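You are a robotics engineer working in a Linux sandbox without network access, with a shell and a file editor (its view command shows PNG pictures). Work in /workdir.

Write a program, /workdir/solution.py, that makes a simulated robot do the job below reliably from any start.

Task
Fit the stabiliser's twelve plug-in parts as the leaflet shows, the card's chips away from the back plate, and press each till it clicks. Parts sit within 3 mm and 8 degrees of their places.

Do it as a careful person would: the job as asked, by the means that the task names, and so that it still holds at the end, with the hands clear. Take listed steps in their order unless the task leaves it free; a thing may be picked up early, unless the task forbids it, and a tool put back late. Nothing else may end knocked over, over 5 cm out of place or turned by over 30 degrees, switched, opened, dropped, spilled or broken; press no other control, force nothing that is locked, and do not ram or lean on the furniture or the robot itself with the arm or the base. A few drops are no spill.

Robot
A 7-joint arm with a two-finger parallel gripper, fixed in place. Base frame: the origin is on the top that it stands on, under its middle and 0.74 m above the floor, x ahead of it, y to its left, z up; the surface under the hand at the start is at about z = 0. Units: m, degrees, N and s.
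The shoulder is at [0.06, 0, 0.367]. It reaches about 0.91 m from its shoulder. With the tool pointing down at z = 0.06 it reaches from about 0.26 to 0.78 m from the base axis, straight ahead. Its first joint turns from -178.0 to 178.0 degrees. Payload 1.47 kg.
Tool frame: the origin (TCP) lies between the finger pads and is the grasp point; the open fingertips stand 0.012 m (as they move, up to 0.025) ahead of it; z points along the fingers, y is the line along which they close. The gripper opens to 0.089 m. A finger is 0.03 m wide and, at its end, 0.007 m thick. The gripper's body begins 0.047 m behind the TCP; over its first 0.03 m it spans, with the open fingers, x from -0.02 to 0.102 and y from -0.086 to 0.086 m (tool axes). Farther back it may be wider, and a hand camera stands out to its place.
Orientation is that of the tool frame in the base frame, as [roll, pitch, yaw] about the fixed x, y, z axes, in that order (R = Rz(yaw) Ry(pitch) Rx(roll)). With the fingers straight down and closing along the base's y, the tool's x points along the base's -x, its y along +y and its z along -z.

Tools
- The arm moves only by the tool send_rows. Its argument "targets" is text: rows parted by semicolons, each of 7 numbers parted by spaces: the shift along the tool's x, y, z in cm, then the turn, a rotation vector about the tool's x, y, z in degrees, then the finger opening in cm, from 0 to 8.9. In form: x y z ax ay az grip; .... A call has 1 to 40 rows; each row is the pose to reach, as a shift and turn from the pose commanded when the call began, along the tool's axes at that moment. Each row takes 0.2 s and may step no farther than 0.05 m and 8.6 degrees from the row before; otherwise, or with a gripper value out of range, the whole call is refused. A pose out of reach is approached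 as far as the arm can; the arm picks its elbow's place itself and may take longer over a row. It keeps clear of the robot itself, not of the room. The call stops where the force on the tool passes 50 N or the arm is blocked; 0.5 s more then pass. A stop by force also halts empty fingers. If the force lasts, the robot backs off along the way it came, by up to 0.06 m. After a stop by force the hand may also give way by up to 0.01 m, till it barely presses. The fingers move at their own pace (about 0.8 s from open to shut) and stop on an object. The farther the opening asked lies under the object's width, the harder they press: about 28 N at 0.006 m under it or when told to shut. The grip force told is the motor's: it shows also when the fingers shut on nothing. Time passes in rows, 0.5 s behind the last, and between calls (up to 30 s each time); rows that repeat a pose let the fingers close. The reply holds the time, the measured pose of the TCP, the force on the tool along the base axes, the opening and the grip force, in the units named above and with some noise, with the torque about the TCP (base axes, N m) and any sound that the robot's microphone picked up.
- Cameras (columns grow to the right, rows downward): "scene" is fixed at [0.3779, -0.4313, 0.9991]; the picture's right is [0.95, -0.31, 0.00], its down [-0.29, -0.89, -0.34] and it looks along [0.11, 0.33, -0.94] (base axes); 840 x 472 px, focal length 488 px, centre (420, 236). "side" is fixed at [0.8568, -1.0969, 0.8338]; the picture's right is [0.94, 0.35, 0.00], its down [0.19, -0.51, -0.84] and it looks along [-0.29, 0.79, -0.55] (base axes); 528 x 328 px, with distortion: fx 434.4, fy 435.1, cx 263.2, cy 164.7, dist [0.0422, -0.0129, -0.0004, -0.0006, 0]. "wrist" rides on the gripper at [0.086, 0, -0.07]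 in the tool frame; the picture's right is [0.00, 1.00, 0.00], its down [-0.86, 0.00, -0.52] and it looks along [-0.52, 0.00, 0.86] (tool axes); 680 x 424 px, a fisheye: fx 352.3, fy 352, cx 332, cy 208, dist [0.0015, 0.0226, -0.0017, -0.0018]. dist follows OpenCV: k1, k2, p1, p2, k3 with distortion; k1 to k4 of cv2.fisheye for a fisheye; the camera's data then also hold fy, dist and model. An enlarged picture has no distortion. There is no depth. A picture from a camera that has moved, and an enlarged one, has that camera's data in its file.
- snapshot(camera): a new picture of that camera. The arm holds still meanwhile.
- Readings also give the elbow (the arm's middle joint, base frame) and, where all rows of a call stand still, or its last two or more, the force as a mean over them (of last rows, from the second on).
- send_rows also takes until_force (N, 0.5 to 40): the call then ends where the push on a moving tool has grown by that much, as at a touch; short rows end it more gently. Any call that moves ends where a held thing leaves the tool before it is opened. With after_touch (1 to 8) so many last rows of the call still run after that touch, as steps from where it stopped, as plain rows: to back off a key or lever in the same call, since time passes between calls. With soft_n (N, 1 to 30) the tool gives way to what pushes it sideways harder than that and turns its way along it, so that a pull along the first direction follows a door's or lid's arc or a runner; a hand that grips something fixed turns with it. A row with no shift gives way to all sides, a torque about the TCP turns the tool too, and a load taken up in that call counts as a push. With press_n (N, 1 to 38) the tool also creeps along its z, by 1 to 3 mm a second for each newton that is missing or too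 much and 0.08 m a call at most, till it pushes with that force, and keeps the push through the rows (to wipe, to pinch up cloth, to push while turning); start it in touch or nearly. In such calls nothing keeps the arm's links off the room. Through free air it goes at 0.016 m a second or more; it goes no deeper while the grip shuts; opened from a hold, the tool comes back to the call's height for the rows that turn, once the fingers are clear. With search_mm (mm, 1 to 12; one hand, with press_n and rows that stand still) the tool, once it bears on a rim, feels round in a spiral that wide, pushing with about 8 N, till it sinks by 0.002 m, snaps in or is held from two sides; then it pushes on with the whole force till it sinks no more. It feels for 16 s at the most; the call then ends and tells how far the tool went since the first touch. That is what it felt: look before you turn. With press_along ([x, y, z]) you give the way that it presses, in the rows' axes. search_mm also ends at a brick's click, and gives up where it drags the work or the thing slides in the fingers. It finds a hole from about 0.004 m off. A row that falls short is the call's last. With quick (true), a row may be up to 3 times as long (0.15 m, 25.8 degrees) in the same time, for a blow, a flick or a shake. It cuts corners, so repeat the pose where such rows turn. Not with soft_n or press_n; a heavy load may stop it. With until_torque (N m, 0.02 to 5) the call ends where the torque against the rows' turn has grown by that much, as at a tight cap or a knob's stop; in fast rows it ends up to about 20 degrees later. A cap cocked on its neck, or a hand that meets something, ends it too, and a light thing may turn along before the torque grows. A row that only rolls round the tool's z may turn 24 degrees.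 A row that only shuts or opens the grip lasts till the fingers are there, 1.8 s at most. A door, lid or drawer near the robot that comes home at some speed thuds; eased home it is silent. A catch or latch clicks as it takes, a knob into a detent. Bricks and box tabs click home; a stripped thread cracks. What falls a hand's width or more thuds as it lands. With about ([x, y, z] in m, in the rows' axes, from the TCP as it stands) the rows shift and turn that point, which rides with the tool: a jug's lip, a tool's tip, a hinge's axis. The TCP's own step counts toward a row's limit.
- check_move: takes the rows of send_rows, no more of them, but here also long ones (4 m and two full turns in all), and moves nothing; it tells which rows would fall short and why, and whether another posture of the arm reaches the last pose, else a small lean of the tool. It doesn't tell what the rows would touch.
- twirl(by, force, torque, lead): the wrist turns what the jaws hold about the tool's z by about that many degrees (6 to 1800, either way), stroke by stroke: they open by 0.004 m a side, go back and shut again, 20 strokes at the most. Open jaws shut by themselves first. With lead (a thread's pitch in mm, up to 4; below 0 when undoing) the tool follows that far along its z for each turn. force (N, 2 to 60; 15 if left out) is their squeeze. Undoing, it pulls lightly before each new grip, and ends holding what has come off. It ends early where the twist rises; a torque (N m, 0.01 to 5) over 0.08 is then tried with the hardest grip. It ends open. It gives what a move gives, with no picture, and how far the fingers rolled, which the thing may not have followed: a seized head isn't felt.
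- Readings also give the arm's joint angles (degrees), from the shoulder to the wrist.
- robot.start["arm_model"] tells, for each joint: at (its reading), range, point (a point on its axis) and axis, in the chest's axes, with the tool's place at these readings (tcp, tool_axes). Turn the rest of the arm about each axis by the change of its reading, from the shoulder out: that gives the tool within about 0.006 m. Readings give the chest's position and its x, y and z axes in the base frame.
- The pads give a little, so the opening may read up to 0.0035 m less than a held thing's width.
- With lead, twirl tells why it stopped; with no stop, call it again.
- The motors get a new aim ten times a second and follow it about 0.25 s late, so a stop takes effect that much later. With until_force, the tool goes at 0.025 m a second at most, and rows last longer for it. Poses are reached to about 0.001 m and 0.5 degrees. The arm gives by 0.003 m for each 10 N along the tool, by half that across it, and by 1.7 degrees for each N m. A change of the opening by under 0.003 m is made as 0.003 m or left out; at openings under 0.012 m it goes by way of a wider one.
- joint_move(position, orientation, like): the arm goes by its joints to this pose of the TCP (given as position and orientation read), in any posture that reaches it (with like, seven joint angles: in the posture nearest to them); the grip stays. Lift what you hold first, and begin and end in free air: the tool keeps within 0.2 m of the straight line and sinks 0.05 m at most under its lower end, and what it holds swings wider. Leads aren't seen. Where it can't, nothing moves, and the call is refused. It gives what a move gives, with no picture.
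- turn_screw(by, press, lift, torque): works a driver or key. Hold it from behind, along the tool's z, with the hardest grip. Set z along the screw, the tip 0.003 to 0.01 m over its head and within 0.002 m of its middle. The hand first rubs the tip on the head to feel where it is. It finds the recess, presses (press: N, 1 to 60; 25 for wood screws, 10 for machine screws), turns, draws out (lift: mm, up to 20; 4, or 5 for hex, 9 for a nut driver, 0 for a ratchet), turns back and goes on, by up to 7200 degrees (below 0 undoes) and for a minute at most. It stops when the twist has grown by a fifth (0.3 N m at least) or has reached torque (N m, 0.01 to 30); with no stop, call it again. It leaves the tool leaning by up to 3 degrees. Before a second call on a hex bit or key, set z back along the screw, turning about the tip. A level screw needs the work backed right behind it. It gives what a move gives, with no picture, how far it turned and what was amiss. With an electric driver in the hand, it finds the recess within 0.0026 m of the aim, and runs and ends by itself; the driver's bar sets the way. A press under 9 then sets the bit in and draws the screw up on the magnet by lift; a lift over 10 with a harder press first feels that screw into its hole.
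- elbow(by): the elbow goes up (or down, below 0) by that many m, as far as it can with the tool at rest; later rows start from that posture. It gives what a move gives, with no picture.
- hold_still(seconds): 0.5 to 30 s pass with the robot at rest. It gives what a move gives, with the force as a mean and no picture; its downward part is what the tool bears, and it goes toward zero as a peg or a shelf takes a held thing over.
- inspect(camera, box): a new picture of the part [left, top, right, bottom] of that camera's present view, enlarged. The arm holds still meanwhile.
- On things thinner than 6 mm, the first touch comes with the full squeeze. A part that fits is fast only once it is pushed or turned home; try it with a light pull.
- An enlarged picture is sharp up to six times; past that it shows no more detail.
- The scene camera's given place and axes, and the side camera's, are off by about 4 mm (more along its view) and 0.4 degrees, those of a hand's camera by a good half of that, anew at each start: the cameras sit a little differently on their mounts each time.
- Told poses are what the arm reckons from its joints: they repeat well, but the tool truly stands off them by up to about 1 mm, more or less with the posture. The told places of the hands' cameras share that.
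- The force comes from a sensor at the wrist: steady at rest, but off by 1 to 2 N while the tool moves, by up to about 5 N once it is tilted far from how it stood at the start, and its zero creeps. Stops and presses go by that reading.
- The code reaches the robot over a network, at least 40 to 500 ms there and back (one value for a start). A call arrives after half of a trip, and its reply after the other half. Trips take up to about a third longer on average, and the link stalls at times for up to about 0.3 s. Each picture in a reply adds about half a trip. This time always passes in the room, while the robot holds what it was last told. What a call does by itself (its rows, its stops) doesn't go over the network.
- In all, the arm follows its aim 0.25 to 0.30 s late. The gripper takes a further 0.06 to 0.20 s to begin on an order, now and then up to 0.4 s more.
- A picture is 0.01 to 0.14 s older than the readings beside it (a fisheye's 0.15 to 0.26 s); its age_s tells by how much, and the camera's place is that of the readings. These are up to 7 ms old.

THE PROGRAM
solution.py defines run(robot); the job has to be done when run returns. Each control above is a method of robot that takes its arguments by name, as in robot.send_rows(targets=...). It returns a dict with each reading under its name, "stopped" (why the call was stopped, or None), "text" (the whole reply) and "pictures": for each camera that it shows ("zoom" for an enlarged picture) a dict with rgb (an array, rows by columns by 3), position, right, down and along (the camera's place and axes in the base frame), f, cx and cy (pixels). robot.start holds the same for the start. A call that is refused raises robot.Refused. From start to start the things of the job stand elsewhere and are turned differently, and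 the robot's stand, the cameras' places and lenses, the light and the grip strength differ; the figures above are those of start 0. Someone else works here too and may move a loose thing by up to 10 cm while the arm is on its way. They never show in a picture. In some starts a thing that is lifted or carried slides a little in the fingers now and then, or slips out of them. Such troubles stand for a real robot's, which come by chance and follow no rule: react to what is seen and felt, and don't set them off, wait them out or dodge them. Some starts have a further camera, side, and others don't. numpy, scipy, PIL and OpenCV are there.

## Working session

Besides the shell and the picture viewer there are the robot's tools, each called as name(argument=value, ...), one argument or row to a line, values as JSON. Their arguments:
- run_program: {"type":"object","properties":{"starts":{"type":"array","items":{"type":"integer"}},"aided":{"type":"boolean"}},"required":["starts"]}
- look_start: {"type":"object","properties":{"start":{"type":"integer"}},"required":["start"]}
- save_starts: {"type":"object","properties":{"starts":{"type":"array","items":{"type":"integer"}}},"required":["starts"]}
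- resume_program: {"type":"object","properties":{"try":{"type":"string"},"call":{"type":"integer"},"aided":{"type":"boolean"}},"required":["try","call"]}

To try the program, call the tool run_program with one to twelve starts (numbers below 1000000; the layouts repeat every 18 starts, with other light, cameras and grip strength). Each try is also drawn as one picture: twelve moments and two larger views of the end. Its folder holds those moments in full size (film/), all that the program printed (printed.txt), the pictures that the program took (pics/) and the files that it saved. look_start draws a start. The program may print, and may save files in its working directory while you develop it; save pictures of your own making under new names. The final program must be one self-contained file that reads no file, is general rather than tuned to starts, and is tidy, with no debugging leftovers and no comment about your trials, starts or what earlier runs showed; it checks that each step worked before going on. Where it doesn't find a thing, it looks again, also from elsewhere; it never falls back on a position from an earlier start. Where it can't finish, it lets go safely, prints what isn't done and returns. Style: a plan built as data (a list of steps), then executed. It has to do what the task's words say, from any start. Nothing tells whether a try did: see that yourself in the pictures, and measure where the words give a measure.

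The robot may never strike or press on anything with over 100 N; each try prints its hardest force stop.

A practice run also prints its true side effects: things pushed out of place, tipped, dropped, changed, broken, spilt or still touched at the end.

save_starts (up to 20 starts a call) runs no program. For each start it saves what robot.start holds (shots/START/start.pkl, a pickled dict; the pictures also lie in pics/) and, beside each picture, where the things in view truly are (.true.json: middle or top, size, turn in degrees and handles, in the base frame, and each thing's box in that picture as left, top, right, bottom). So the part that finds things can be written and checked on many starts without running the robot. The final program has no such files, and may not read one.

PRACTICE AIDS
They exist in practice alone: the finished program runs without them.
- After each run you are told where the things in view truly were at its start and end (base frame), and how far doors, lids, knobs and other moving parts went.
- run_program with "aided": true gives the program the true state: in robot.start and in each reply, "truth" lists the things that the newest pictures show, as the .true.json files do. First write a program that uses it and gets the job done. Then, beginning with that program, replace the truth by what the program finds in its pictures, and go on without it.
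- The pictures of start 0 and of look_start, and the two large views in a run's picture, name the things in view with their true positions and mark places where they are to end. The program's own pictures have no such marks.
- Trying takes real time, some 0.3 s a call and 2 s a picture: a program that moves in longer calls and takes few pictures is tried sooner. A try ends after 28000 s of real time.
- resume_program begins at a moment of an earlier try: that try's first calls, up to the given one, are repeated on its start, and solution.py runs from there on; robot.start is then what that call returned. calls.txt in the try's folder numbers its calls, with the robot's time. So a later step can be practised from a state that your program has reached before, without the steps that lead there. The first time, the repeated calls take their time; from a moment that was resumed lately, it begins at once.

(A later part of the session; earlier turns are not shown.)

```bash
cd /workdir && cat src/70_eyes.py
```

```text
# --------------------------------------------------------------------------- looking


class Eyes:
    """Takes the pictures, and keeps the bench up to date from them."""

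    def __init__(self, hand, bench):
        self.hand, self.bench = hand, bench
        self.ruled_out = {}

    def stands(self, point, distance, yaws, leans):
        """Tool poses from which the wrist camera sees the point just above the fingers."""
        spot = apply(self.hand.mount, distance * unit(np.array([0, -0.2, 1])))
        return np.array([shift(*point) @ turn(Z, yaw) @ turn(Y, -lean) @ DOWN @ shift(*-spot)
                         for yaw, lean in zip(yaws, leans)])

    def effort(self, tools, room):
        """How awkward the poses are to take from here (inf: impossible)."""
        joints, strain = self.hand.arm.solve(tools)
        gap = np.minimum(room.gap(tools, (89, 89), 12), room.arm_gap(self.hand.arm, joints))
        gap = np.minimum(gap, place_all(tools, gripper_clouds(89, 89)[0])[..., 2].min(1) - 50)
        return np.where(gap > 20, strain + np.abs(joints - self.hand.joints).max(1) / 150, np.inf)

    def close_up(self, point, radius, earlier=(), part=None, distance=175):
        """A wrist picture of the place, from a side that the earlier ones did not take."""
        hand, room = self.hand, self.bench.room()
        yaws, leans = np.array(list(itertools.product(range(0, 360, 30), (-15, 3, 22, 45)))).T
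        tools = np.vstack([self.stands(point, d, yaws, leans) for d in (distance, distance + 60)])
        eyes = (tools @ hand.mount)[:, :3, 3]
        cost = self.effort(tools, room) + np.repeat([0, 0.8], len(yaws))
        cost += np.abs(np.degrees(np.arccos(unit(eyes - point)[:, 2])) - 20) / 40
        for view in earlier:
            cosine = np.clip(unit(eyes - point) @ unit(view.eye - point), -1, 1)
            cost += np.maximum(0, 32 - np.degrees(np.arccos(cosine))) / 8
        lines = eyes[:, None, None] + np.linspace(0.5, 0.95, 30)[:, None, None] * (
            ball(point, 8)[[0, 1, 3, 4]] - eyes[:, None, None])
        cost += 4 * (self.bench.room(part).headroom(lines, 0) < 0).any(1).mean(1)
        if not np.isfinite(cost.min()):
            raise Trouble("the camera cannot get there")
        hand.travel(tools[cost.argmin()], room, grip=89)
        return hand.look(ball(point, radius))

    def park(self):
        """Swing the arm off the board, out of the scene camera's way."""
        way = heading(self.bench.at(0, -600, 0))
        self.hand.travel(turn(Z, way) @ shift(400, 0, 260) @ DOWN, self.bench.room(), grip=89)

    def overview(self):
        """Scene pictures of the job board and the table around it."""
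        self.park()
        tiles = [[self.bench.at(x + dx, y + dy, 20) for dx in (-165, 165) for dy in (-150, 150)]
                 for x in (-265, 0, 265) for y in (-195, 40)]
        views = []
        for tile in tiles:
            with contextlib.suppress(Trouble):
                views.append(self.hand.look(np.array(tile), "scene"))
        return views

    def board_views(self):
        """Wrist pictures of the circuit board from several sides."""
        hand, room, views = self.hand, self.bench.room(), []
        middle = self.bench.at(0, -30, BOARD_TOP)
        corners = np.array([self.bench.at(x, y, 20) for x in (-135, 135) for y in (-110, 50)])
        for yaw, lean in ((-130, 5), (-65, -15), (0, 45), (0, -10), (65, 25), (130, -5)):
            tools = self.stands(middle, 230, heading(middle) + yaw + np.array([0, 15, -15, 0]), [lean] * 3 + [20])
            cost = self.effort(tools, room) + [0, 0.3, 0.3, 1]
            if np.isfinite(cost.min()):
                hand.travel(tools[cost.argmin()], room, grip=89)
                views.append(hand.look(corners))
        return views

    def find_chassis(self):
        """Find the chassis roughly in the scene camera's whole picture."""
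        hand = self.hand
        for swing in (0, 35, -70):
            if swing:   # the arm may hide it
                above = shift(z=max(300 - hand.aim[2, 3], 0)) @ hand.aim
                hand.through(in_rows([hand.aim, above, turn(Z, swing) @ above]))
            score, chassis = match_chassis(hand.look(camera="scene"), shift(x=450), 560, range(0, 360, 5), 8)
            if score > 0.3:
                self.bench.set_chassis(chassis)
                self.park()
                score, chassis = match_chassis(hand.look(camera="scene"), chassis, 40, range(-6, 7), 4)
                if score > 0.4:
                    return self.bench.set_chassis(chassis)
        raise Trouble("the stabiliser is not to be seen")

    def balance(self, camera, views):
        gains = colour_gains(views, self.bench.in_sight)
        self.hand.gains[camera] = self.hand.gains[camera] * gains
        for view in views:
            view.rgb = balanced(view.rgb, gains)

    def calibrate(self):
        """Find the chassis, and learn from it how each camera's colours and place are off."""
        hand, bench = self.hand, self.bench
        hand.camera_error = {name: np.eye(4) for name in hand.lenses}
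        self.find_chassis()
        views = self.board_views()
        if len(views) < 3:
            raise Trouble("the wrist camera cannot get round the circuit board")
        bench.set_chassis(match_chassis(views[0], bench.chassis, 24, range(-4, 5), 2)[1])
        self.balance("wrist", views)
        chassis, hand.camera_error["wrist"], agreed = fit_mount(views, bench.chassis, hand.told_mount)
        if agreed < 0.55:
            raise Trouble("the wrist camera's pictures do not suit the circuit board")
        bench.set_chassis(chassis)
        views = self.overview()
        self.balance("scene", views)
        seen, agreed = self.landmarks(views, (10, 10, 6, 0.4, 0.4, 0.5), (16, 10, 5, 2.5, 1.5))
        if agreed < 0.55:
            raise Trouble("the scene camera's pictures do not suit the job board")
        hand.camera_error["scene"] = inv(views[0].pose) @ chassis @ inv(seen) @ views[0].pose

    def landmarks(self, views, spreads, reaches):
        """The chassis pose that suits scene pictures, and how well."""
        def others(view):
            return [(TRANSFORMER, self.bench.chassis), *self.bench.placed_parts(), *view.robot]
        return fit(views, LANDMARKS, self.bench.chassis, others, about(LANDMARKS), spreads, reaches)[:2]

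    def survey(self):
        """Bring the job board and the loose parts up to date from the scene camera."""
        for again in (False, True):
            if again:
                self.find_chassis()
            views = self.overview()
            seen, agreed = self.landmarks(views, (10, 10, 0.01, 0.01, 0.01, 2), (12, 6, 3, 1.5))
            if agreed > 0.55:
                break
        else:
            raise Trouble("the job board is not to be made out")
        distance, angle = apart(self.bench.chassis, seen)
        if distance > 1.5 or angle > 0.4:
            self.bench.set_chassis(seen)
        self.search(views)

    def sweep(self):
        """Look for the loose parts with the wrist camera, place by place."""
        views = []
        for x, y in ((-270, -130), (-270, 70), (-90, 120), (90, 120), (270, 70),
                     (270, -130), (90, -220), (0, -30), (-90, -220)):
            with contextlib.suppress(Trouble):
                views.append(self.close_up(self.bench.at(x, y, 20), 150, distance=260))
        self.search(views)

    def search(self, views):
        """Check each loose part's place in the views, and look for those that are not there."""
        bench = self.bench

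        def sight(part, place):
            view = max(views, key=lambda v: v.shows(v.project(ball(place, 35))).sum() + v.scale(place) / 10)
            return identify(part, [view], place, bench)

        def credit(part, sighting):
            place = apply(sighting.pose, part.body.middle)
            if any(np.hypot(*(place - other)[:2]) < radius for other, radius in self.ruled_out.get(part, [])):
                return 0
            strayed = 0 if part.last_seen is None else np.hypot(*(place - part.last_seen)[:2])
            return sighting.outline + sighting.merit / 4 + sighting.cover - np.clip(strayed / 300 - 0.2, 0, 0.5)

        loose = sorted((part for part in bench.parts if not part.fitted), key=lambda part: -part.body.area)
        for part in loose:
            if part.pose is not None and self.cover(part, views) < 0.1:
                part.pose = None
        grid = apply(bench.chassis, level_grid((-440, 440), (-360, 200), 22, 2.5))
        missing = [part for part in loose if part.pose is None]
        backdrops = [Backdrop(view, view.project(grid), grid, bench.in_sight(view), 2.5) for view in views if missing]
        for part in missing:
            taken = [(other.place, np.sqrt(other.body.area) / 2) for other in bench.parts if other.pose is not None]
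            places = likely_places(part, backdrops, grid, taken + self.ruled_out.get(part, []))
            places += [apply(bench.chassis @ nest, part.body.middle) for nest in (*part.nests, part.seat)]
            places += [] if part.last_seen is None else [part.last_seen]
            found = [s for s in (sight(part, place) for place in places) if s.outline > 0.4 and s.cover > -0.3]
            best = max(found, key=functools.partial(credit, part), default=None)
            if best and credit(part, best) > 0:
                part.pose = best.pose

    def cover(self, part, views):
        """How well the colours in the best of the views bear out the part's pose."""
        things = functools.partial(self.bench.in_sight, without=part)
        return max((Silhouettes(part.body, [view], part.place, things).cover(part.pose)
                    for view in views if view.shows(view.project(part.place), 10)), default=-1)

    def study(self, part):
        """Take the part's exact pose from close-ups; False if it is not where it was thought to be."""
        views, place = [], part.place
        for count in range(1, 5):
            views.append(self.close_up(place, part.body.radius + 14, views, part))
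            sighting = identify(part, views[-3:], place, self.bench)
            if sighting.cover < -0.3 and count > 1:
                return False
            if sighting.outline > 0.4 and sighting.cover > -0.3:
                part.pose = self.bench.rested(part.body, sighting.pose)
                place = part.place
            plain = sighting.outline + max(sighting.cover, 0) / 2 > 0.55
            if count > 1 and plain and sighting.merit > (0.88, 0.75, 0.65)[count - 2]:
                part.last_seen = place
                return True
        return False

    def locate(self, part):
        """Make sure of where and how a loose part lies, searching ever wider for it."""
        self.ruled_out = {part: []}
        for search in (None, self.survey, self.survey, self.survey, self.sweep, self.survey, self.sweep):
            if search == self.sweep:
                self.ruled_out[part] = []
            if search:
                search()
            if part.pose is not None:
                place = part.place
                if self.study(part):
                    return
                self.ruled_out[part] += [(place, 12)] if search else []
                part.pose = None
        raise Trouble("it is not to be found")

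    def glance(self, part):
        """Check from just above a part that it still lies there, and set its pose right."""
        view = self.hand.look(ball(part.place, part.body.radius + 10))
        things = functools.partial(self.bench.in_sight, without=part)
        sighting = refine(part, [view], part.pose, things, (1.5, 1.5, 0.1, 0.1, 0.1, 2))
        cover = Silhouettes(part.body, [view], part.place, things).cover(sighting.pose)
        distance, angle = apart(part.pose, sighting.pose)
        if sighting.outline < 0.4 or cover < -0.3 or distance > 3.5 or angle > 6:
            raise Trouble("it no longer lies where it was seen")
        part.pose = sighting.pose

    def in_hand(self, part, held):
        """The pose of a held part in the tool's frame, set right from the wrist camera's picture."""
        view = self.hand.look(ball(apply(self.hand.pose @ held, part.body.middle), part.body.radius + 16))
        return between_pads(part, view, held, functools.partial(self.bench.in_sight, without=part))

    def socket(self, part, held):
        """The chassis pose as the wrist camera shows it from above the part's socket."""
        bench = self.bench
        view = self.hand.look(ball((bench.chassis @ part.seat)[:3, 3], 65))
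        others = [(FRAME, bench.chassis), (TRANSFORMER, bench.chassis), (part.body, view.tool @ held),
                  *bench.placed_parts(part), *view.robot]
        seen, agreed, _ = fit([view], CIRCUIT_BOARD, bench.chassis, lambda view: others, about(CIRCUIT_BOARD),
                              (2, 2, 0.2, 0.05, 0.05, 0.3), (3, 2, 1))
        if agreed < 0.45:
            raise Trouble("the socket is not where it was seen")
        if apart(bench.chassis, seen)[0] > 1.5:
            bench.set_chassis(pose(seen[:3, :3], [*seen[:2, 3], bench.chassis[2, 3]]))
        return seen

    def shows_seated(self, part, views):
        things = functools.partial(self.bench.in_sight, without=part)
        sightings = (refine(part, views, part.pose @ turn(X, lean), things, (1.5, 1.5, 1.5, 1, 1, 1))
                     for lean in part.leans)
        return any(s.outline > 0.45 and apart(part.pose, s.pose)[0] < 2.5 for s in sightings)

    def seated(self, part, from_here=True):
        """Whether close-ups show the part in its seat."""
        self.hand.settle()
        views = [self.hand.look(ball(part.place, part.body.radius + 14))] if from_here else []
        while not (views and self.shows_seated(part, views)):
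            if len(views) == 3:
                return False
            views.append(self.close_up(part.place, part.body.radius + 14, views, part))
        return True

    def missing(self):
        """The fitted parts that are no longer to be seen in their seats; the cover hides the fuses."""
        self.park()
        view = self.hand.look(ball(self.bench.at(0, -25, 35), 140), "scene")
        return [part for part in self.bench.parts if part.body is not FUSE
                and not (self.shows_seated(part, [view]) or self.seated(part, from_here=False))]
```

```bash
cd /workdir && cat src/55_finding.py src/45_search.py
```

```text
# --------------------------------------------------------------------------- finding a part

RESTS = np.array([np.eye(4), turn(X, 180), turn(X, 90), turn(X, -90), turn(Y, 90), turn(Y, -90)])


class Backdrop:
    """A grid of pixels, and what is known to show there."""

    def __init__(self, view, pixels, places, things, cell):
        found = cast(view, pixels.reshape(-1, 2), things)
        self.distance, self.known = (a.reshape(pixels.shape[:2]) for a in found[:2])
        self.open = view.shows(pixels) & (self.distance > np.linalg.norm(places - view.eye, axis=-1) - 30)
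        self.rgb = sample(smoothed(view, np.reshape(places, (-1, 3)).mean(0), 0.6 * cell), pixels)

    def evidence(self, colour):
        """From -1 to 1, how much each pixel speaks for an unknown thing of that colour."""
        darkest, brightest = GREYS[colour][2:] if colour in GREYS else (0, 999)
        light = self.rgb.mean(-1)
        most = np.clip(np.minimum(light - darkest, brightest - light) / 25 + 0.6, 0, 1)
        most[self.known == "mixed"] *= 0.4
        alike = np.isin(self.known, [colour, *LOOK_ALIKES.get(colour, [])])
        most[cv2.dilate(alike.astype(np.uint8), np.ones((3, 3))) > 0] = -0.05
        like = np.maximum(likeness(tint(self.rgb), colour), 0.55 * tinged(self.rgb, colour))
        return np.minimum(2 * like - 1, most) * self.open


def likely_places(part, backdrops, grid, taken, count=5):
    """Where a plan of the bench best shows a patch of the part's colour and size.

    taken: places, each with a radius, that do not come into question.
    """
    speaks = sum(b.evidence(part.colour) for b in backdrops) / np.maximum(sum(b.open for b in backdrops), 1)
    speaks = np.maximum(speaks, -0.1)
    cell = np.linalg.norm(grid[0, 1] - grid[0, 0])
    size = np.sqrt(part.body.area) / cell
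    score = cv2.GaussianBlur(speaks, (0, 0), size / 4) - cv2.GaussianBlur(speaks, (0, 0), size)
    for place, radius in taken:
        score[np.linalg.norm((grid - place)[..., :2], axis=-1) < radius] = 0
    places = []
    while len(places) < count and score.max() > 0.1:
        places.append(grid[np.unravel_index(score.argmax(), score.shape)])
        score[np.linalg.norm(grid - places[-1], axis=-1) < max(part.body.radius, 20)] = 0
    return places


def telling(colours, rise):
    """How much the colour of faces counts, by their normals' rise: the sides of bright metal mirror the table."""
    return np.where(colours == "white", np.clip(rise, 0.15, 1), 1)


class Silhouettes:
    """Scores poses of a body by how much of its colours they cover in some views of a place."""

    def __init__(self, body, views, near, things):
        self.body, self.maps, self.sharp = body, [], []
        cell = max(body.radius / 25, 0.7)
        self.points, self.normals, colours, self.areas = body.surface(3 * cell)
        self.names, self.layers = np.unique(colours, return_inverse=True)
        for view in views:
            step = cell * view.scale(near)
            corner = view.project(near) - 60 * step
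            pixels = corner + step * level_grid((0, 121), (0, 121), 0, 1)[..., :2]
            backdrop = Backdrop(view, pixels, near, things(view), cell)
            layers = np.array([backdrop.evidence(name) for name in self.names])
            free = np.where(backdrop.open, backdrop.distance, 0)
            self.sharp.append((view, pixels.reshape(-1, 2), layers.reshape(len(layers), -1), free.ravel()))
            layers = np.maximum(layers, np.minimum(layers.max(0), -0.2))    # one colour may hide another
            layers = np.array([cv2.GaussianBlur(layer, (0, 0), 1.2) for layer in layers])
            self.maps.append((view, corner, step, layers, free))

    def covered(self, poses):
        """For each pose, the area that speaks for it less the area that speaks against it."""
        world, gain = place_all(poses, self.points), 0
        for view, corner, step, layers, free in self.maps:
            sight = unit(view.eye - place_all(poses, self.body.middle[None])) @ poses[:, :3, :3]
            shown = np.maximum(sight[:, 0] @ self.normals.T, 0) * self.areas
            cell = np.clip(np.rint((view.project(world) - corner) / step), 0, 120).astype(int)
            shown *= np.linalg.norm(world - view.eye, axis=-1) < free[cell[..., 1], cell[..., 0]] + 2
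            shown *= telling(self.names[self.layers], poses[:, 2, :3] @ self.normals.T)
            gain += (layers[self.layers, cell[..., 1], cell[..., 0]] * shown).sum(1)
        return gain

    def cover(self, T):
        """From -1 to 1, how well the colours bear the pose out in the view where they do so least."""
        shares = []
        for view, pixels, layers, free in self.sharp:
            distance, colours, normals = cast(view, pixels, [(self.body, T)])
            shown = np.flatnonzero(distance < free + 1)
            if len(shown) > 0.3 * np.isfinite(distance).sum():
                shares.append(np.average(layers[np.searchsorted(self.names, colours[shown]), shown],
                                         weights=telling(colours[shown], normals[shown, 2])))
        return min(shares, default=-1)

    def climb(self, poses, axes, steps):
        """Each pose moved, about and along the given ones of the six axes, to cover the most."""
        moves = np.vstack([np.zeros(6), np.eye(6)[axes], -np.eye(6)[axes]])
        for step in steps:
            sizes = np.repeat([step, step * 60 / self.body.radius], 3)
            middles = np.array([shift(*m) for m in place_all(poses, self.body.middle[None])[:, 0]])
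            trials = middles[:, None] @ np.array([twist(m * sizes) for m in moves]) @ (inv(middles) @ poses)[:, None]
            gains = self.covered(trials.reshape(-1, 4, 4)).reshape(len(poses), -1)
            poses = trials[np.arange(len(poses)), gains.argmax(1)]
        return poses


def distinct(part, poses, angle, count=999):
    """The first of the poses that are turned at least that far from one another."""
    kept = []
    for T in poses:
        if len(kept) < count and all(part.angle(T, other) > angle for other in kept):
            kept.append(T)
    return np.array(kept)


@functools.lru_cache(None)
def attitudes(part, tumbled):
    """The ways a part may lie: flat on a side or, if tumbled, anyhow."""
    if tumbled:
        return distinct(part, map(pose, Rotation.random(500, random_state=0).as_matrix()), 24)
    return distinct(part, [turn(Z, yaw) @ rest for rest in RESTS for yaw in range(0, 360, 30)], 10)


@dataclass
class Sighting:
    pose: np.ndarray
    outline: float = 0.0    # the share of its outline that shows
    merit: float = 0.0      # what counts in choosing among poses
    cover: float = 0.0      # the share of its silhouette that has its colours


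LYING = (4, 4, 0.7, 0.6, 0.6, 10)       # how far a fit may stray: shifts, then turns
SLIGHTLY = (2, 2, 0.7, 1.5, 1.5, 2)
ANYHOW = (4, 4, 4, 10, 10, 10)


def refine(part, views, T, things, spreads, frame=np.eye(4), reaches=(3, 2, 1)):
    """A pose fitted to the edges in the views."""
    T, outline, sets = fit(views, part.body, T, things, about(part.body, frame), spreads, reaches)
    inner = agreement(sets, T, lambda e: e.kinds == CREASE) / 3 + agreement(sets, T, lambda e: e.kinds == MARK)
    return Sighting(T, outline, outline + inner / 2 + 0.04 * (T[2, 2] > 0.95))


def identify(part, views, near, bench):
    """The likeliest pose of a loose part near a place."""
    body = part.body
    things = functools.partial(bench.in_sight, without=part)
    silhouettes = Silhouettes(body, views, near, things)
    core = silhouettes.points - 1.5 * silhouettes.normals

    def settled(T, spreads, doubt=0.0, **options):
        sighting = refine(part, views, T, things, spreads, **options)
        sunk = -bench.bare_room.headroom(apply(sighting.pose, core), 0).min()
        return replace(sighting, merit=sighting.merit - doubt - np.clip(0.05 * sunk, 0, 0.3))

    def middles(poses):
        return place_all(poses, body.middle[None])[:, 0]

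    def laid(poses):
        poses[:, 2, 3] += bench.ground(middles(poses)) - place_all(poses, body.points)[..., 2].min(1)
        return poses

    def best(poses, angle, count):
        gains = silhouettes.covered(poses)
        order = np.argsort(-gains)
        return distinct(part, poses[order[:max((gains > 0.6 * gains.max()).sum(), 1)]], angle, count)

    def roughly(tumbled):
        poses = attitudes(part, tumbled).copy()
        poses[:, :2, 3] = near[:2] - middles(poses)[:, :2]
        poses = silhouettes.climb(laid(poses), [0, 1, 5], (4, 4, 3, 2))
        return silhouettes.climb(laid(poses), [0, 1, 5], (3, 2, 2, 1, 1, .6, .6))

    def nested(T):
        sighting = refine(part, views, T, things, SLIGHTLY)
        sighting.pose[2, 3] = T[2, 3]
        return replace(sighting, merit=sighting.merit + 0.1)

    def plugged(T):
        sighting = refine(part, views, T, things, (1, 1, 2, 3, 3, 2))
        return replace(sighting, merit=sighting.merit + 0.1 * (part.angle(T, sighting.pose) < 4))

    def nearby(poses):
        return [T for T in (bench.chassis @ T for T in poses) if np.hypot(*(T[:2, 3] - near[:2])) < 25]

    found = [nested(T) for T in nearby(part.nests)]
    found += [plugged(T) for T in nearby(shift(z=z) @ part.seat for z in np.arange(0, part.travel + 1, 3.5))]
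    found += [settled(T, LYING) for T in best(roughly(False), 30, 6)]
    if part.pose is not None:
        found.append(settled(part.pose, LYING if np.abs(part.pose[2, :3]).max() > 0.99 else ANYHOW))
    choice = max(found, key=lambda s: s.merit)
    stereo = np.ptp([view.eye for view in views], axis=0).max() > 30
    if stereo and choice.outline < 0.8:
        poses = np.vstack([best(roughly(True), 15, 20), [choice.pose]])
        poses = silhouettes.climb(poses, list(range(6)), (3, 3, 2, 2, 1.5, 1.5, 1, 1, 1, .6, .6, .6))
        choice = max([choice] + [settled(T, ANYHOW, 0.08) for T in best(poses, 25, 6)], key=lambda s: s.merit)
    if stereo and choice.outline < 0.6:     # among things of its own colour, only the edges show how it is turned
        turned_ = (about(body)(choice.pose, [0, 0, 0, 0, 0, yaw]) for yaw in range(0, 360, 15))
        found = [settled(T, (8, 8, 2, 2, 2, 10), reaches=(7, 5, 3, 2, 1)) for T in distinct(part, turned_, 10)]
        choice = max([choice] + found, key=lambda s: s.merit)
    if stereo and part.edges and choice.pose[2, 2] < 0.95:    # only the colours tell its faces apart
        choice = settled(max((choice.pose, choice.pose @ turn(Z, 180)), key=silhouettes.cover), ANYHOW)
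    choice.cover = silhouettes.cover(choice.pose)
    return choice


def between_pads(part, view, held, things):
    """Where a held part is in the tool's frame: it may have slid down between the pads."""
    sight = apply(held, part.body.middle) - apply(inv(view.tool), view.eye)
    facing = view.tool @ turn(Y, np.degrees(np.arctan2(sight[0], sight[2])))

    def attempt(slide):
        guess = shift(z=-slide) @ view.tool @ held
        T, _, sets = fit([view], part.body, guess, things, about(part.body, facing),
                         (1, 0.3, 0.03, 0.3, 1, 0.3), (2, 1))
        agreed = agreement(sets, T, lambda e: e.normals[:, 1] ** 2 * np.where(e.kinds == CREASE, 0.5, 1))
        trust = 0.5 if agreed > 0.35 else 0
        return agreed - 0.15 * (slide > 0) - np.abs(T - guess)[:3, 3].max() / 20, \
            inv(view.tool) @ guess @ twist(trust * untwist(inv(guess) @ T))

    return max(map(attempt, range(0, 14, 2)), key=lambda found: found[0])[1]

# --------------------------------------------------------------------------- finding the chassis

PLAN_TINTS = {"green": (-0.15, 0.5), "mat": (0, 0.14), "wood": (0.4, 0.05), "": (0.4, 0.05),
              "yellow": (0.7, 0.4), "brass": (0.5, 0.2)}


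def sample(image, pixels):
    pixels = np.asarray(pixels, np.float32)
    return cv2.remap(image, pixels[..., 0], pixels[..., 1], cv2.INTER_LINEAR, borderMode=cv2.BORDER_REPLICATE)


def level_grid(x, y, z, cell):
    x, y = np.meshgrid(np.arange(*x, cell), np.arange(*y, cell))
    return np.stack([x, y, np.full(x.shape, z)], -1)


def smoothed(view, point, size):
    """The picture, blurred by `size` mm at the point's distance."""
    return cv2.GaussianBlur(view.rgb, (0, 0), max(size * view.scale(point), 0.3))


def match_chassis(view, guess, extent, yaws, cell):
    """The chassis pose within `extent` of a guess whose plan best matches the picture's colours."""
    x, y = (-370, 370), (-200, 200)
    if view.tool is not None:
        x, y = (-140, 140), (-115, 40)
    grid = level_grid(x, y, 20, cell)
    above = View(None, shift(z=5000) @ DOWN, 1000, np.zeros(2))
    colours = cast(above, above.project(grid).reshape(-1, 2), [(body, np.eye(4)) for body in SCENERY])[1]
    plan = np.array([PLAN_TINTS.get(c, (0, 0)) for c in colours], np.float32).reshape(*grid.shape[:2], 2)
    tints = tint(smoothed(view, guess[:3, 3], cell / 2))
    grid = level_grid(np.add(x, (-extent, extent)), np.add(y, (-extent, extent)), 20, cell)
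    found = []
    for yaw in yaws:
        pixels = view.project(apply(guess @ turn(Z, yaw), grid))
        seen = np.where(view.shows(pixels)[..., None], sample(tints, pixels), tints.mean((0, 1)))
        scores = cv2.matchTemplate(seen + np.float32(1e-2) * np.sin(grid[..., :2], dtype=np.float32),
                                   plan, cv2.TM_CCOEFF_NORMED)
        _, best, _, place = cv2.minMaxLoc(scores)
        found.append((best, guess @ turn(Z, yaw) @ shift(*(np.multiply(place, cell) - extent))))
    return max(found, key=lambda pair: pair[0])


def colour_gains(views, things):
    """Gains for red, green and blue that give the mat its proper colour and brightness."""
    found = []
    for view in views:
        height, width = view.rgb.shape[:2]
        pixels = level_grid((4, width - 4), (4, height - 4), 0, 9)[..., :2].reshape(-1, 2)
        on_mat = pixels[cast(view, pixels, things(view))[1] == "mat"].astype(int)
        found.append(cv2.blur(view.rgb, (5, 5))[on_mat[:, 1], on_mat[:, 0]])
    logs = np.log(np.vstack(found) + 4.0)
    mat = np.exp(np.median(logs - logs[:, 1:2], axis=0) + np.percentile(logs[:, 1], 65))
    return (MAT_COLOUR + 4) / mat


def balanced(rgb, gains):
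    """The picture under the gains; overexposed places stay white."""
    return np.minimum(rgb * gains, 255 * gains.min()).astype(np.float32)


def fit_mount(views, chassis, told_mount):
    """The chassis pose and the wrist camera's error that together suit views of the circuit board."""
    stray = [0.3, 0.3, 0.3, 0.05, 0.05, 0.05]      # of each view on its own
    spreads = np.r_[10, 10, 0.3, 0.05, 0.05, 2, [2.5] * 3, [0.35] * 3, stray * len(views)]
    matches = [match_chassis(view, chassis, 12, (-1, 0, 1), 1.5)[1] for view in views]
    x = np.concatenate([np.zeros(12)] + [untwist(inv(chassis) @ T) for T in matches])

    def board(x, i):
        return chassis @ twist(x[:6]) @ twist(x[12 + 6 * i:18 + 6 * i])

    def seen(x, i):
        return replace(views[i], pose=views[i].tool @ told_mount @ twist(x[6:12]))

    for reach in (5, 3.5, 2, 1):
        sets = [read_edges(seen(x, i), CIRCUIT_BOARD, board(x, i), lambda view: [(FRAME, chassis)], reach, 1.5)
                for i in range(len(views))]
        x = adjust(sets, lambda x, i: seen(x, i).project(apply(board(x, i), sets[i].points)), spreads, reach, x)
    fits = [agreement([replace(e, view=seen(x, i))], board(x, i)) for i, e in enumerate(sets)]
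    return chassis @ twist(x[:6]), twist(x[6:12]), min(fits)
```

```bash
cd /workdir && cat src/35_models.py src/32_solids.py
```

```text
# --------------------------------------------------------------------------- the stabiliser
# The chassis frame lies on the table under the chassis's middle, y towards the back plate.

MAT = 11.0          # top of the job board
BOARD_TOP = 23.1    # top of the circuit board
MAT_X, MAT_Y = (-328.5, 329), (-160.8, 137.3)


def rim(width, depth, wall, z, colour):
    sides = [block(wall, depth, z, colour).moved(shift(x=s * (width - wall) / 2)) for s in (-1, 1)]
    ends = [block(width - 2 * wall, wall, z, colour).moved(shift(y=s * (depth - wall) / 2)) for s in (-1, 1)]
    return sides + ends


def fuse_holder():
    clip = [block(7, 14.8, (27, 30.5), "brass"), block(7, (-7.4, -5.4), (27, 38.5), "brass"),
            block(7, (5.4, 7.4), (27, 38.5), "brass")]
    solids = [block(49.2, 49.2, (BOARD_TOP, 27), "black")]
    for end, y in itertools.product((-1, 1), (-12.95, 12.95)):
        solids += placed(clip, 13.9 * end, y) + placed([block(3, 10, (27, 36), "black")], 20.9 * end, y)
    return solids


RELAY_SOCKET = [block(23.9, 29.5, (BOARD_TOP, 33), "black")]
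SOCKETS = {  # place on the circuit board, shape
    "blue relay": ((-84.5, 3.8), RELAY_SOCKET),
    "orange relay": ((-37.75, 3.8), RELAY_SOCKET),
    "black relay": ((9.0, 3.8), RELAY_SOCKET),
    "fuse cover": ((-71.55, -59.9), fuse_holder()),
    "control card": ((71.7, 9.75), [block(47.3, 9.5, (BOARD_TOP, 31.1), "white")]),
    "green link block": ((-4.8, -71.75), [block(25.5, 13.4, (BOARD_TOP, 30.1), "green")]),
    "grey link block": ((42.0, -71.75), [block(20.7, 13.4, (BOARD_TOP, 30.1), "grey")]),
    "trimmer cap": ((89.6, -61.9), [turned([(8, BOARD_TOP), (8, 32.1)], "grey"),
                                    turned([(2.95, 32.1), (2.95, 43.1), (2.2, 43.9)], "brass")]),
    "heat sink": ((41.85, -32.0), [block(10.1, 4.7, (BOARD_TOP, 38.5), "black", 0.4)]),
    "pilot lamp": ((-7.9, -37.0), [turned([(10, BOARD_TOP), (10, 31)], "black")]),
}
CIRCUIT_BOARD = Body([block((-109.3, 109.4), (-89.7, 31.6), (21.5, BOARD_TOP), "green")]
                     + [s for place, shape in SOCKETS.values() for s in placed(shape, *place)])
FRAME = Body(rim(260.6, 210.7, 9.3, (MAT, 18), "wood") + rim(240, 190, 2.5, (MAT, 21.5), "steel")
             + [block(236, 186, (MAT, 13), "steel"), block(240, (92, 95), (MAT, 56.5), "steel")])
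TRANSFORMER = Body([block((-103.5, -20), (47.8, 77.8), (13, 60.5), "steel"),
                    block((-86, -38), (36, 91), (22, 52), "yellow", 5)])
WIRES = Body([block((-38, 108), (28, 58), (20, 40), "mixed")])
NESTS = [Body(placed(shape, x, y)) for x, y, shape in (
    (-184.7, -32, rim(49, 16, 2.5, (MAT, 21), "wood")), (-254.7, -32, rim(49, 16, 2.5, (MAT, 21), "wood")),
    (189.6, 56.3, [block(57, 15.3, (MAT, 18.6), "wood")]), (175, -12, rim(28, 17, 3.5, (MAT, 16), "wood")),
    (239.8, -12, rim(23, 17, 3.5, (MAT, 16), "wood")), (174.6, -76.8, [turned([(11, MAT), (11, 16)], "wood")]))]
PERCHES = [nest.middle for nest in NESTS[:3]]     # long enough to lay the card on
JOB_BOARD = Body([block((-326.8, 327.4), (-159.1, 135.5), (10, MAT), "mat"), block(MAT_X, MAT_Y, (0, 10), "wood")])
LEAFLET = Body([Solid([(x, y, z) for x in (-232, 232) for y, z in ((160, 0), (345, 268), (356, 268), (356, 0))],
                      "mixed")])
WALL = Body([block(1400, (378, 450), (0, 2000), "white")])
LABEL = Body([block((-325, -277), (102, 132), (MAT, MAT + 0.1), "mixed")])
SCENERY = [JOB_BOARD, FRAME, TRANSFORMER, WIRES, CIRCUIT_BOARD, LEAFLET, LABEL, *NESTS]
LANDMARKS = Body([solid for body in (JOB_BOARD, FRAME, CIRCUIT_BOARD, *NESTS) for solid in body.solids])


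def relay(colour):
    blades = [block(0.8, 4.4, (0, 7), "brass").moved(shift(x, y)) for x in (-6, 6) for y in (-7.35, 0, 7.35)]
    return Body([block(21, 28, (7, 38), colour, 1), *blades])


def link_block(width, colour):
    return Body([block(width, 13, (7, 23), colour, 1), block(width - 1.6, 8.4, (0, 7.6), colour, 0.5)])


def heat_sink():
    fins = [block(6.4, 1.4, (0, 26), "white").moved(shift(x, y)) for x in (-10.7, 10.7) for y in (-4.3, 0, 4.3)]
    seams = [[(-7.5, y, 16.6), (7.5, y, 16.6)] for y in (-5, 5)] + [[(x, -3.6, 16.6), (x, 3.6, 16.6)] for x in (-7.5, 7.5)]
    seams += [[(x, y, 2), (x, y, 24)] for x in (-7.6, 7.6) for y in (-5, 5)]
    slot = [[(x, -4, 0), (x, 4, 0)] for x in (-5.9, 5.9)] + [[(-5, y, 0), (5, y, 0)] for y in (-3.6, 3.6)]
    return Body([block(15, 10, (0, 26), "white"), *fins], seams + slot)


def fuse():
    barrel = turned([(4.6, -18.9), (5.1, -18.4), (5.1, 18.4), (4.6, 18.9)], "white").moved(turn(Y, 90))
    cap_rims = [[apply(turn(X, a), (x, 0, 5.1)) for a in (roll, roll + 15)]
                for x in (-9.6, 9.6) for roll in range(0, 360, 15)]
    return Body([barrel], cap_rims)


FUSE = fuse()
COVER = Body([block(54, 54, (0, 23), "clear")])
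CARD = Body([block(53.8, 1.8, (8, 46), "green"), block(40, 1.8, (0, 8), "brass"),
             block((-21.8, -2.1), (-4, -0.9), (19.9, 27.5), "black"),
             block((4.2, 13), (-4, -0.9), (13.8, 21.5), "black"),
             block((15, 22.9), (-6.4, -0.9), (12.8, 26.9), "blue")])
CAP = Body([turned([(9.7, 0), (9.7, 11.2)], "yellow"), turned([(9.4, 11.2), (9.4, 15), (8.4, 16)], "yellow")])
LAMP = Body([turned([(8, 8), (8, 22), (5, 25)], "red"), turned([(5.2, 0), (5.95, 0.8), (5.95, 8)], "brass")])


@dataclass(eq=False)
class Part:
    """A plug-in part. Its frame stands as the part does when fitted: z up, y to the back plate."""
    name: str
    body: Body
    seat: np.ndarray        # in the chassis frame
    travel: float           # from the socket's mouth to the seat
    widths: dict            # between the faces that the pads may take, by axis
    turns: int = 2          # how many ways round it fits
    axis: int = None        # of a round part
    leans: tuple = (0,)     # how it may come to lean, about its x, in the play of its socket
    edges: dict = field(default_factory=dict)   # widths of a stiff board, for when it has fallen on its face
    nests: tuple = ()       # poses in the job board's nests, in the chassis frame
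    pose: np.ndarray = None  # in the base frame, while it is known
    last_seen: np.ndarray = None    # where it last lay for certain, or left the fingers
    fitted: bool = False

    @property
    def colour(self):
        return self.body.colours[0]

    @property
    def place(self):
        return apply(self.pose, self.body.middle)

    def spins(self):
        """The turns that leave it as it is."""
        rolls = range(0, 360, 20) if self.axis is not None else [0]
        return np.array([turn(Z, 360 * i / self.turns) @ turn(np.eye(3)[self.axis or 0], roll)
                         for i in range(self.turns) for roll in rolls])

    def angle(self, A, B):
        """How far two poses are turned apart, leaving out turns that do not show."""
        traces = np.einsum("ij,kji->k", (inv(A) @ B)[:3, :3], self.spins[:, :3, :3])
        return np.degrees(np.arccos(np.clip((traces.max() - 1) / 2, -1, 1)))


def leaflet_parts():
    """The twelve parts in the order of the leaflet's steps."""
    def seat(name, z, y=0.0):
        return shift(*SOCKETS[name][0], z) @ shift(y=y)

    def part(name, body, z, *rest, **options):
        return Part(name, body, seat(name, z), *rest, **options)

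    cartridge = dict(widths={0: 37.8, 1: 10.2}, axis=0, nests=(shift(-184.8, -32, 22.9), shift(-254.8, -32, 22.9)))
    return [
        *(part(f"{colour} relay", relay(colour), 26, 7, {0: 21, 1: 28, 2: 38}) for colour in ("blue", "orange", "black")),
        Part("rear fuse", FUSE, seat("fuse cover", 35.6, 12.95), 7, **cartridge),
        Part("front fuse", FUSE, seat("fuse cover", 35.6, -12.95), 7, **cartridge),
        part("fuse cover", COVER, BOARD_TOP, 18, {0: 54, 1: 54}, turns=4),
        part("control card", CARD, BOARD_TOP, 8, {1: 1.8}, turns=1, leans=(0, 5, -5), edges={0: 54, 2: 46},
             nests=(shift(190, 58.1, MAT) @ turn(X, 1.2),)),
        part("green link block", link_block(22, "green"), BOARD_TOP, 7, {0: 22, 1: 13, 2: 23}),
        part("grey link block", link_block(17, "grey"), BOARD_TOP, 7, {0: 17, 1: 13, 2: 23}),
        part("trimmer cap", CAP, 32.1, 12, {1: 19.4}, turns=1, axis=2),
        part("heat sink", heat_sink(), BOARD_TOP, 15.5, {0: 27.8, 1: 10, 2: 26}),
        part("pilot lamp", LAMP, BOARD_TOP, 8, {1: 16}, turns=1, axis=2),
    ]


# --------------------------------------------------------------------------- the gripper

PAD_WIDTH, PAD_LENGTH = 30, 30
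HAND = Body([block(40, 130, (-80, -47), "robot"), block((20, 102), 64, (-100, -47), "robot"),
             block((-42, 42), 100, (-175, -77), "robot"), block((-54, -30), 70, (-148, -97), "robot")])


def tip(opening):
    """How far the fingertips stand ahead of the TCP; the fingers swing on links."""
    return 25.3 - 55.7 + np.sqrt(55.7 ** 2 - ((opening - 17) / 2) ** 2)


@functools.lru_cache(None)
def fingers(narrow, wide):
    """The space that both fingers sweep between two openings: their pads, and the links behind."""
    ahead, inner, outer = max(tip(narrow), tip(wide)), narrow / 2, wide / 2
    pad = [block(PAD_WIDTH, (inner, outer + 7), (ahead - 40, ahead), "robot"),
           block(14, (inner + 7, outer + 13), (ahead - 45, ahead - 11), "robot")]
    link = [Solid([(x, y, z) for x in (-17, 17) for y, z in (
        (inner, ahead - 40), (outer + 22, ahead - 38), (outer + 42, -42), (outer + 42, -50), (8, -50))], "robot")]
    return tuple(Body(side + [s.moved(turn(Z, 180)) for s in side]) for side in (pad, link))


STAND = Body([block((-150, 140), (-140, 228), (60, 112), "robot"),     # with the berth that the arm gives it
              *placed([turned([(75, 100), (75, 420)], "robot")], 60, 0)])
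POLE = Body(placed([turned([(38, 100), (38, 1000)], "robot")], -103, 163))      # the arm avoids it by itself
ARM_PIECE = Body([block(160, 160, 160, "robot", 40)])

# --------------------------------------------------------------------------- solids


class Solid:
    """A convex solid of one colour."""

    def __init__(self, points, colour):
        self.points, self.colour = np.array(points, float), colour
        hull = ConvexHull(self.points)
        same = np.abs(hull.equations[:, None] - hull.equations).max(-1) < 1e-4
        first, face = np.unique(same.argmax(1), return_inverse=True)
        self.planes = hull.equations[first]
        edges = sorted((*sorted(np.delete(hull.simplices[i], k)), *sorted((face[i], face[j])))
                       for i, around in enumerate(hull.neighbors) for k, j in enumerate(around)
                       if face[i] < face[j])
        self.edges = self.points[np.array(edges)[:, :2]]
        self.flanks = self.planes[np.array(edges)[:, 2:], :3]

    def depth(self, points):
        return -(points @ self.planes[:, :3].T + self.planes[:, 3]).max(-1)

    def moved(self, T):
        twin = object.__new__(Solid)
        twin.points, twin.colour = apply(T, self.points), self.colour
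        twin.planes = self.planes @ inv(T)
        twin.edges, twin.flanks = apply(T, self.edges), self.flanks @ T[:3, :3].T
        return twin


def block(x, y, z, colour, bevel=0.0):
    """A box between the given limits; a single number is a width centred on zero."""
    limits = np.array([(-v / 2, v / 2) if np.isscalar(v) else v for v in (x, y, z)], float)
    signs = np.array(list(itertools.product((-1, 1), repeat=3)))
    middle, half = limits.mean(1), np.ptp(limits, axis=1) / 2
    insets = bevel * (1 - np.eye(3)) if bevel else np.zeros((1, 3))
    return Solid(np.vstack([middle + signs * (half - inset) for inset in insets]), colour)


def turned(profile, colour, sides=32):
    """A round solid about z from (radius, height) pairs."""
    angles = np.arange(sides) * 2 * np.pi / sides
    return Solid([(r * np.cos(a), r * np.sin(a), z) for r, z in profile for a in angles], colour)


def placed(solids, x=0.0, y=0.0, z=0.0):
    return [solid.moved(shift(x, y, z)) for solid in solids]


class Body:
    """Solids that move together, with marks: lines that show on their faces."""

    def __init__(self, solids, marks=()):
        self.solids, self.marks = list(solids), list(marks)
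        self.colours = np.array([s.colour for s in solids])
        self.planes = np.vstack([s.planes for s in solids])
        self.first_plane = np.cumsum([0] + [len(s.planes) for s in solids[:-1]])
        self.edges = np.vstack([s.edges for s in solids])
        self.flanks = np.vstack([s.flanks for s in solids])
        self.points = np.vstack([s.points for s in solids])
        self.low, self.high = self.points.min(0), self.points.max(0)
        self.middle = (self.low + self.high) / 2
        self.radius = np.linalg.norm(self.points - self.middle, axis=1).max()
        self.area = np.sort(self.high - self.low)[1:].prod()    # of its broadest side

    @functools.lru_cache(None)
    def surface(self, spacing):
        """Evenly spread points on the outside of the body, their normals, colours and areas."""
        found = []
        for solid in self.solids:
            low, size = solid.points.min(0), np.ptp(solid.points, axis=0)
            counts = np.maximum(np.rint(size / spacing), 1).astype(int)
            cell = size / counts
            grid = low + (np.moveaxis(np.indices(counts), 0, -1) + 0.5) * cell
            for axis, sign in itertools.product(range(3), (-1, 1)):
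                starts, way = np.take(grid, 0, axis).reshape(-1, 3), sign * np.eye(3)[axis]
                front = solid.planes[solid.planes[:, :3] @ way > 0.05]
                reach = -(starts @ front[:, :3].T + front[:, 3]) / (front[:, :3] @ way)
                points, normals = starts + reach.min(1)[:, None] * way, front[reach.argmin(1), :3]
                keep = (np.abs(normals).argmax(1) == axis) & (solid.depth(points) > -0.01)
                for other in self.solids:
                    keep &= other.depth(points + normals / 10) < 0
                areas = cell.prod() / cell[axis] / np.abs(normals[keep, axis])
                found.append((points[keep], normals[keep], np.full(keep.sum(), solid.colour, "U8"), areas))
        return [np.concatenate(column) for column in zip(*found)]

    def cast(self, eye, rays):
        """Distance along each ray to the body (inf: it misses), the solid and the normal met."""
        slope = (rays @ self.planes[:, :3].T).astype(np.float32)
        slope[slope == 0] = 1e-9
        reach = -(self.planes[:, :3] @ eye + self.planes[:, 3]).astype(np.float32) / slope
        entering = np.where(slope < 0, reach, -np.inf)
        enter = np.maximum.reduceat(entering, self.first_plane, 1)
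        leave = np.minimum.reduceat(np.where(slope > 0, reach, np.inf), self.first_plane, 1)
        enter[(enter > leave) | (enter < 0)] = np.inf
        distance = enter.min(1)
        return distance, enter.argmin(1), self.planes[(entering == distance[:, None]).argmax(1), :3]


def cast(view, pixels, things):
    """Distance, colour and normal of what the pixels show among (body, pose) pairs."""
    rays = view.rays(pixels)
    distance, colour = np.full(len(rays), np.inf), np.full(len(rays), "", dtype="U8")
    normal = np.zeros((len(rays), 3))
    for body, T in things:
        towards = apply(T, body.middle) - view.eye
        near = np.flatnonzero(np.linalg.norm(np.cross(rays, towards), axis=1) < body.radius)
        if len(near):
            d, solid, n = body.cast(apply(inv(T), view.eye), rays[near] @ T[:3, :3])
            first = d < distance[near]
            hit = near[first]
            distance[hit], colour[hit] = d[first], body.colours[solid[first]]
            normal[hit] = n[first] @ T[:3, :3].T
    return distance, colour, normal
```

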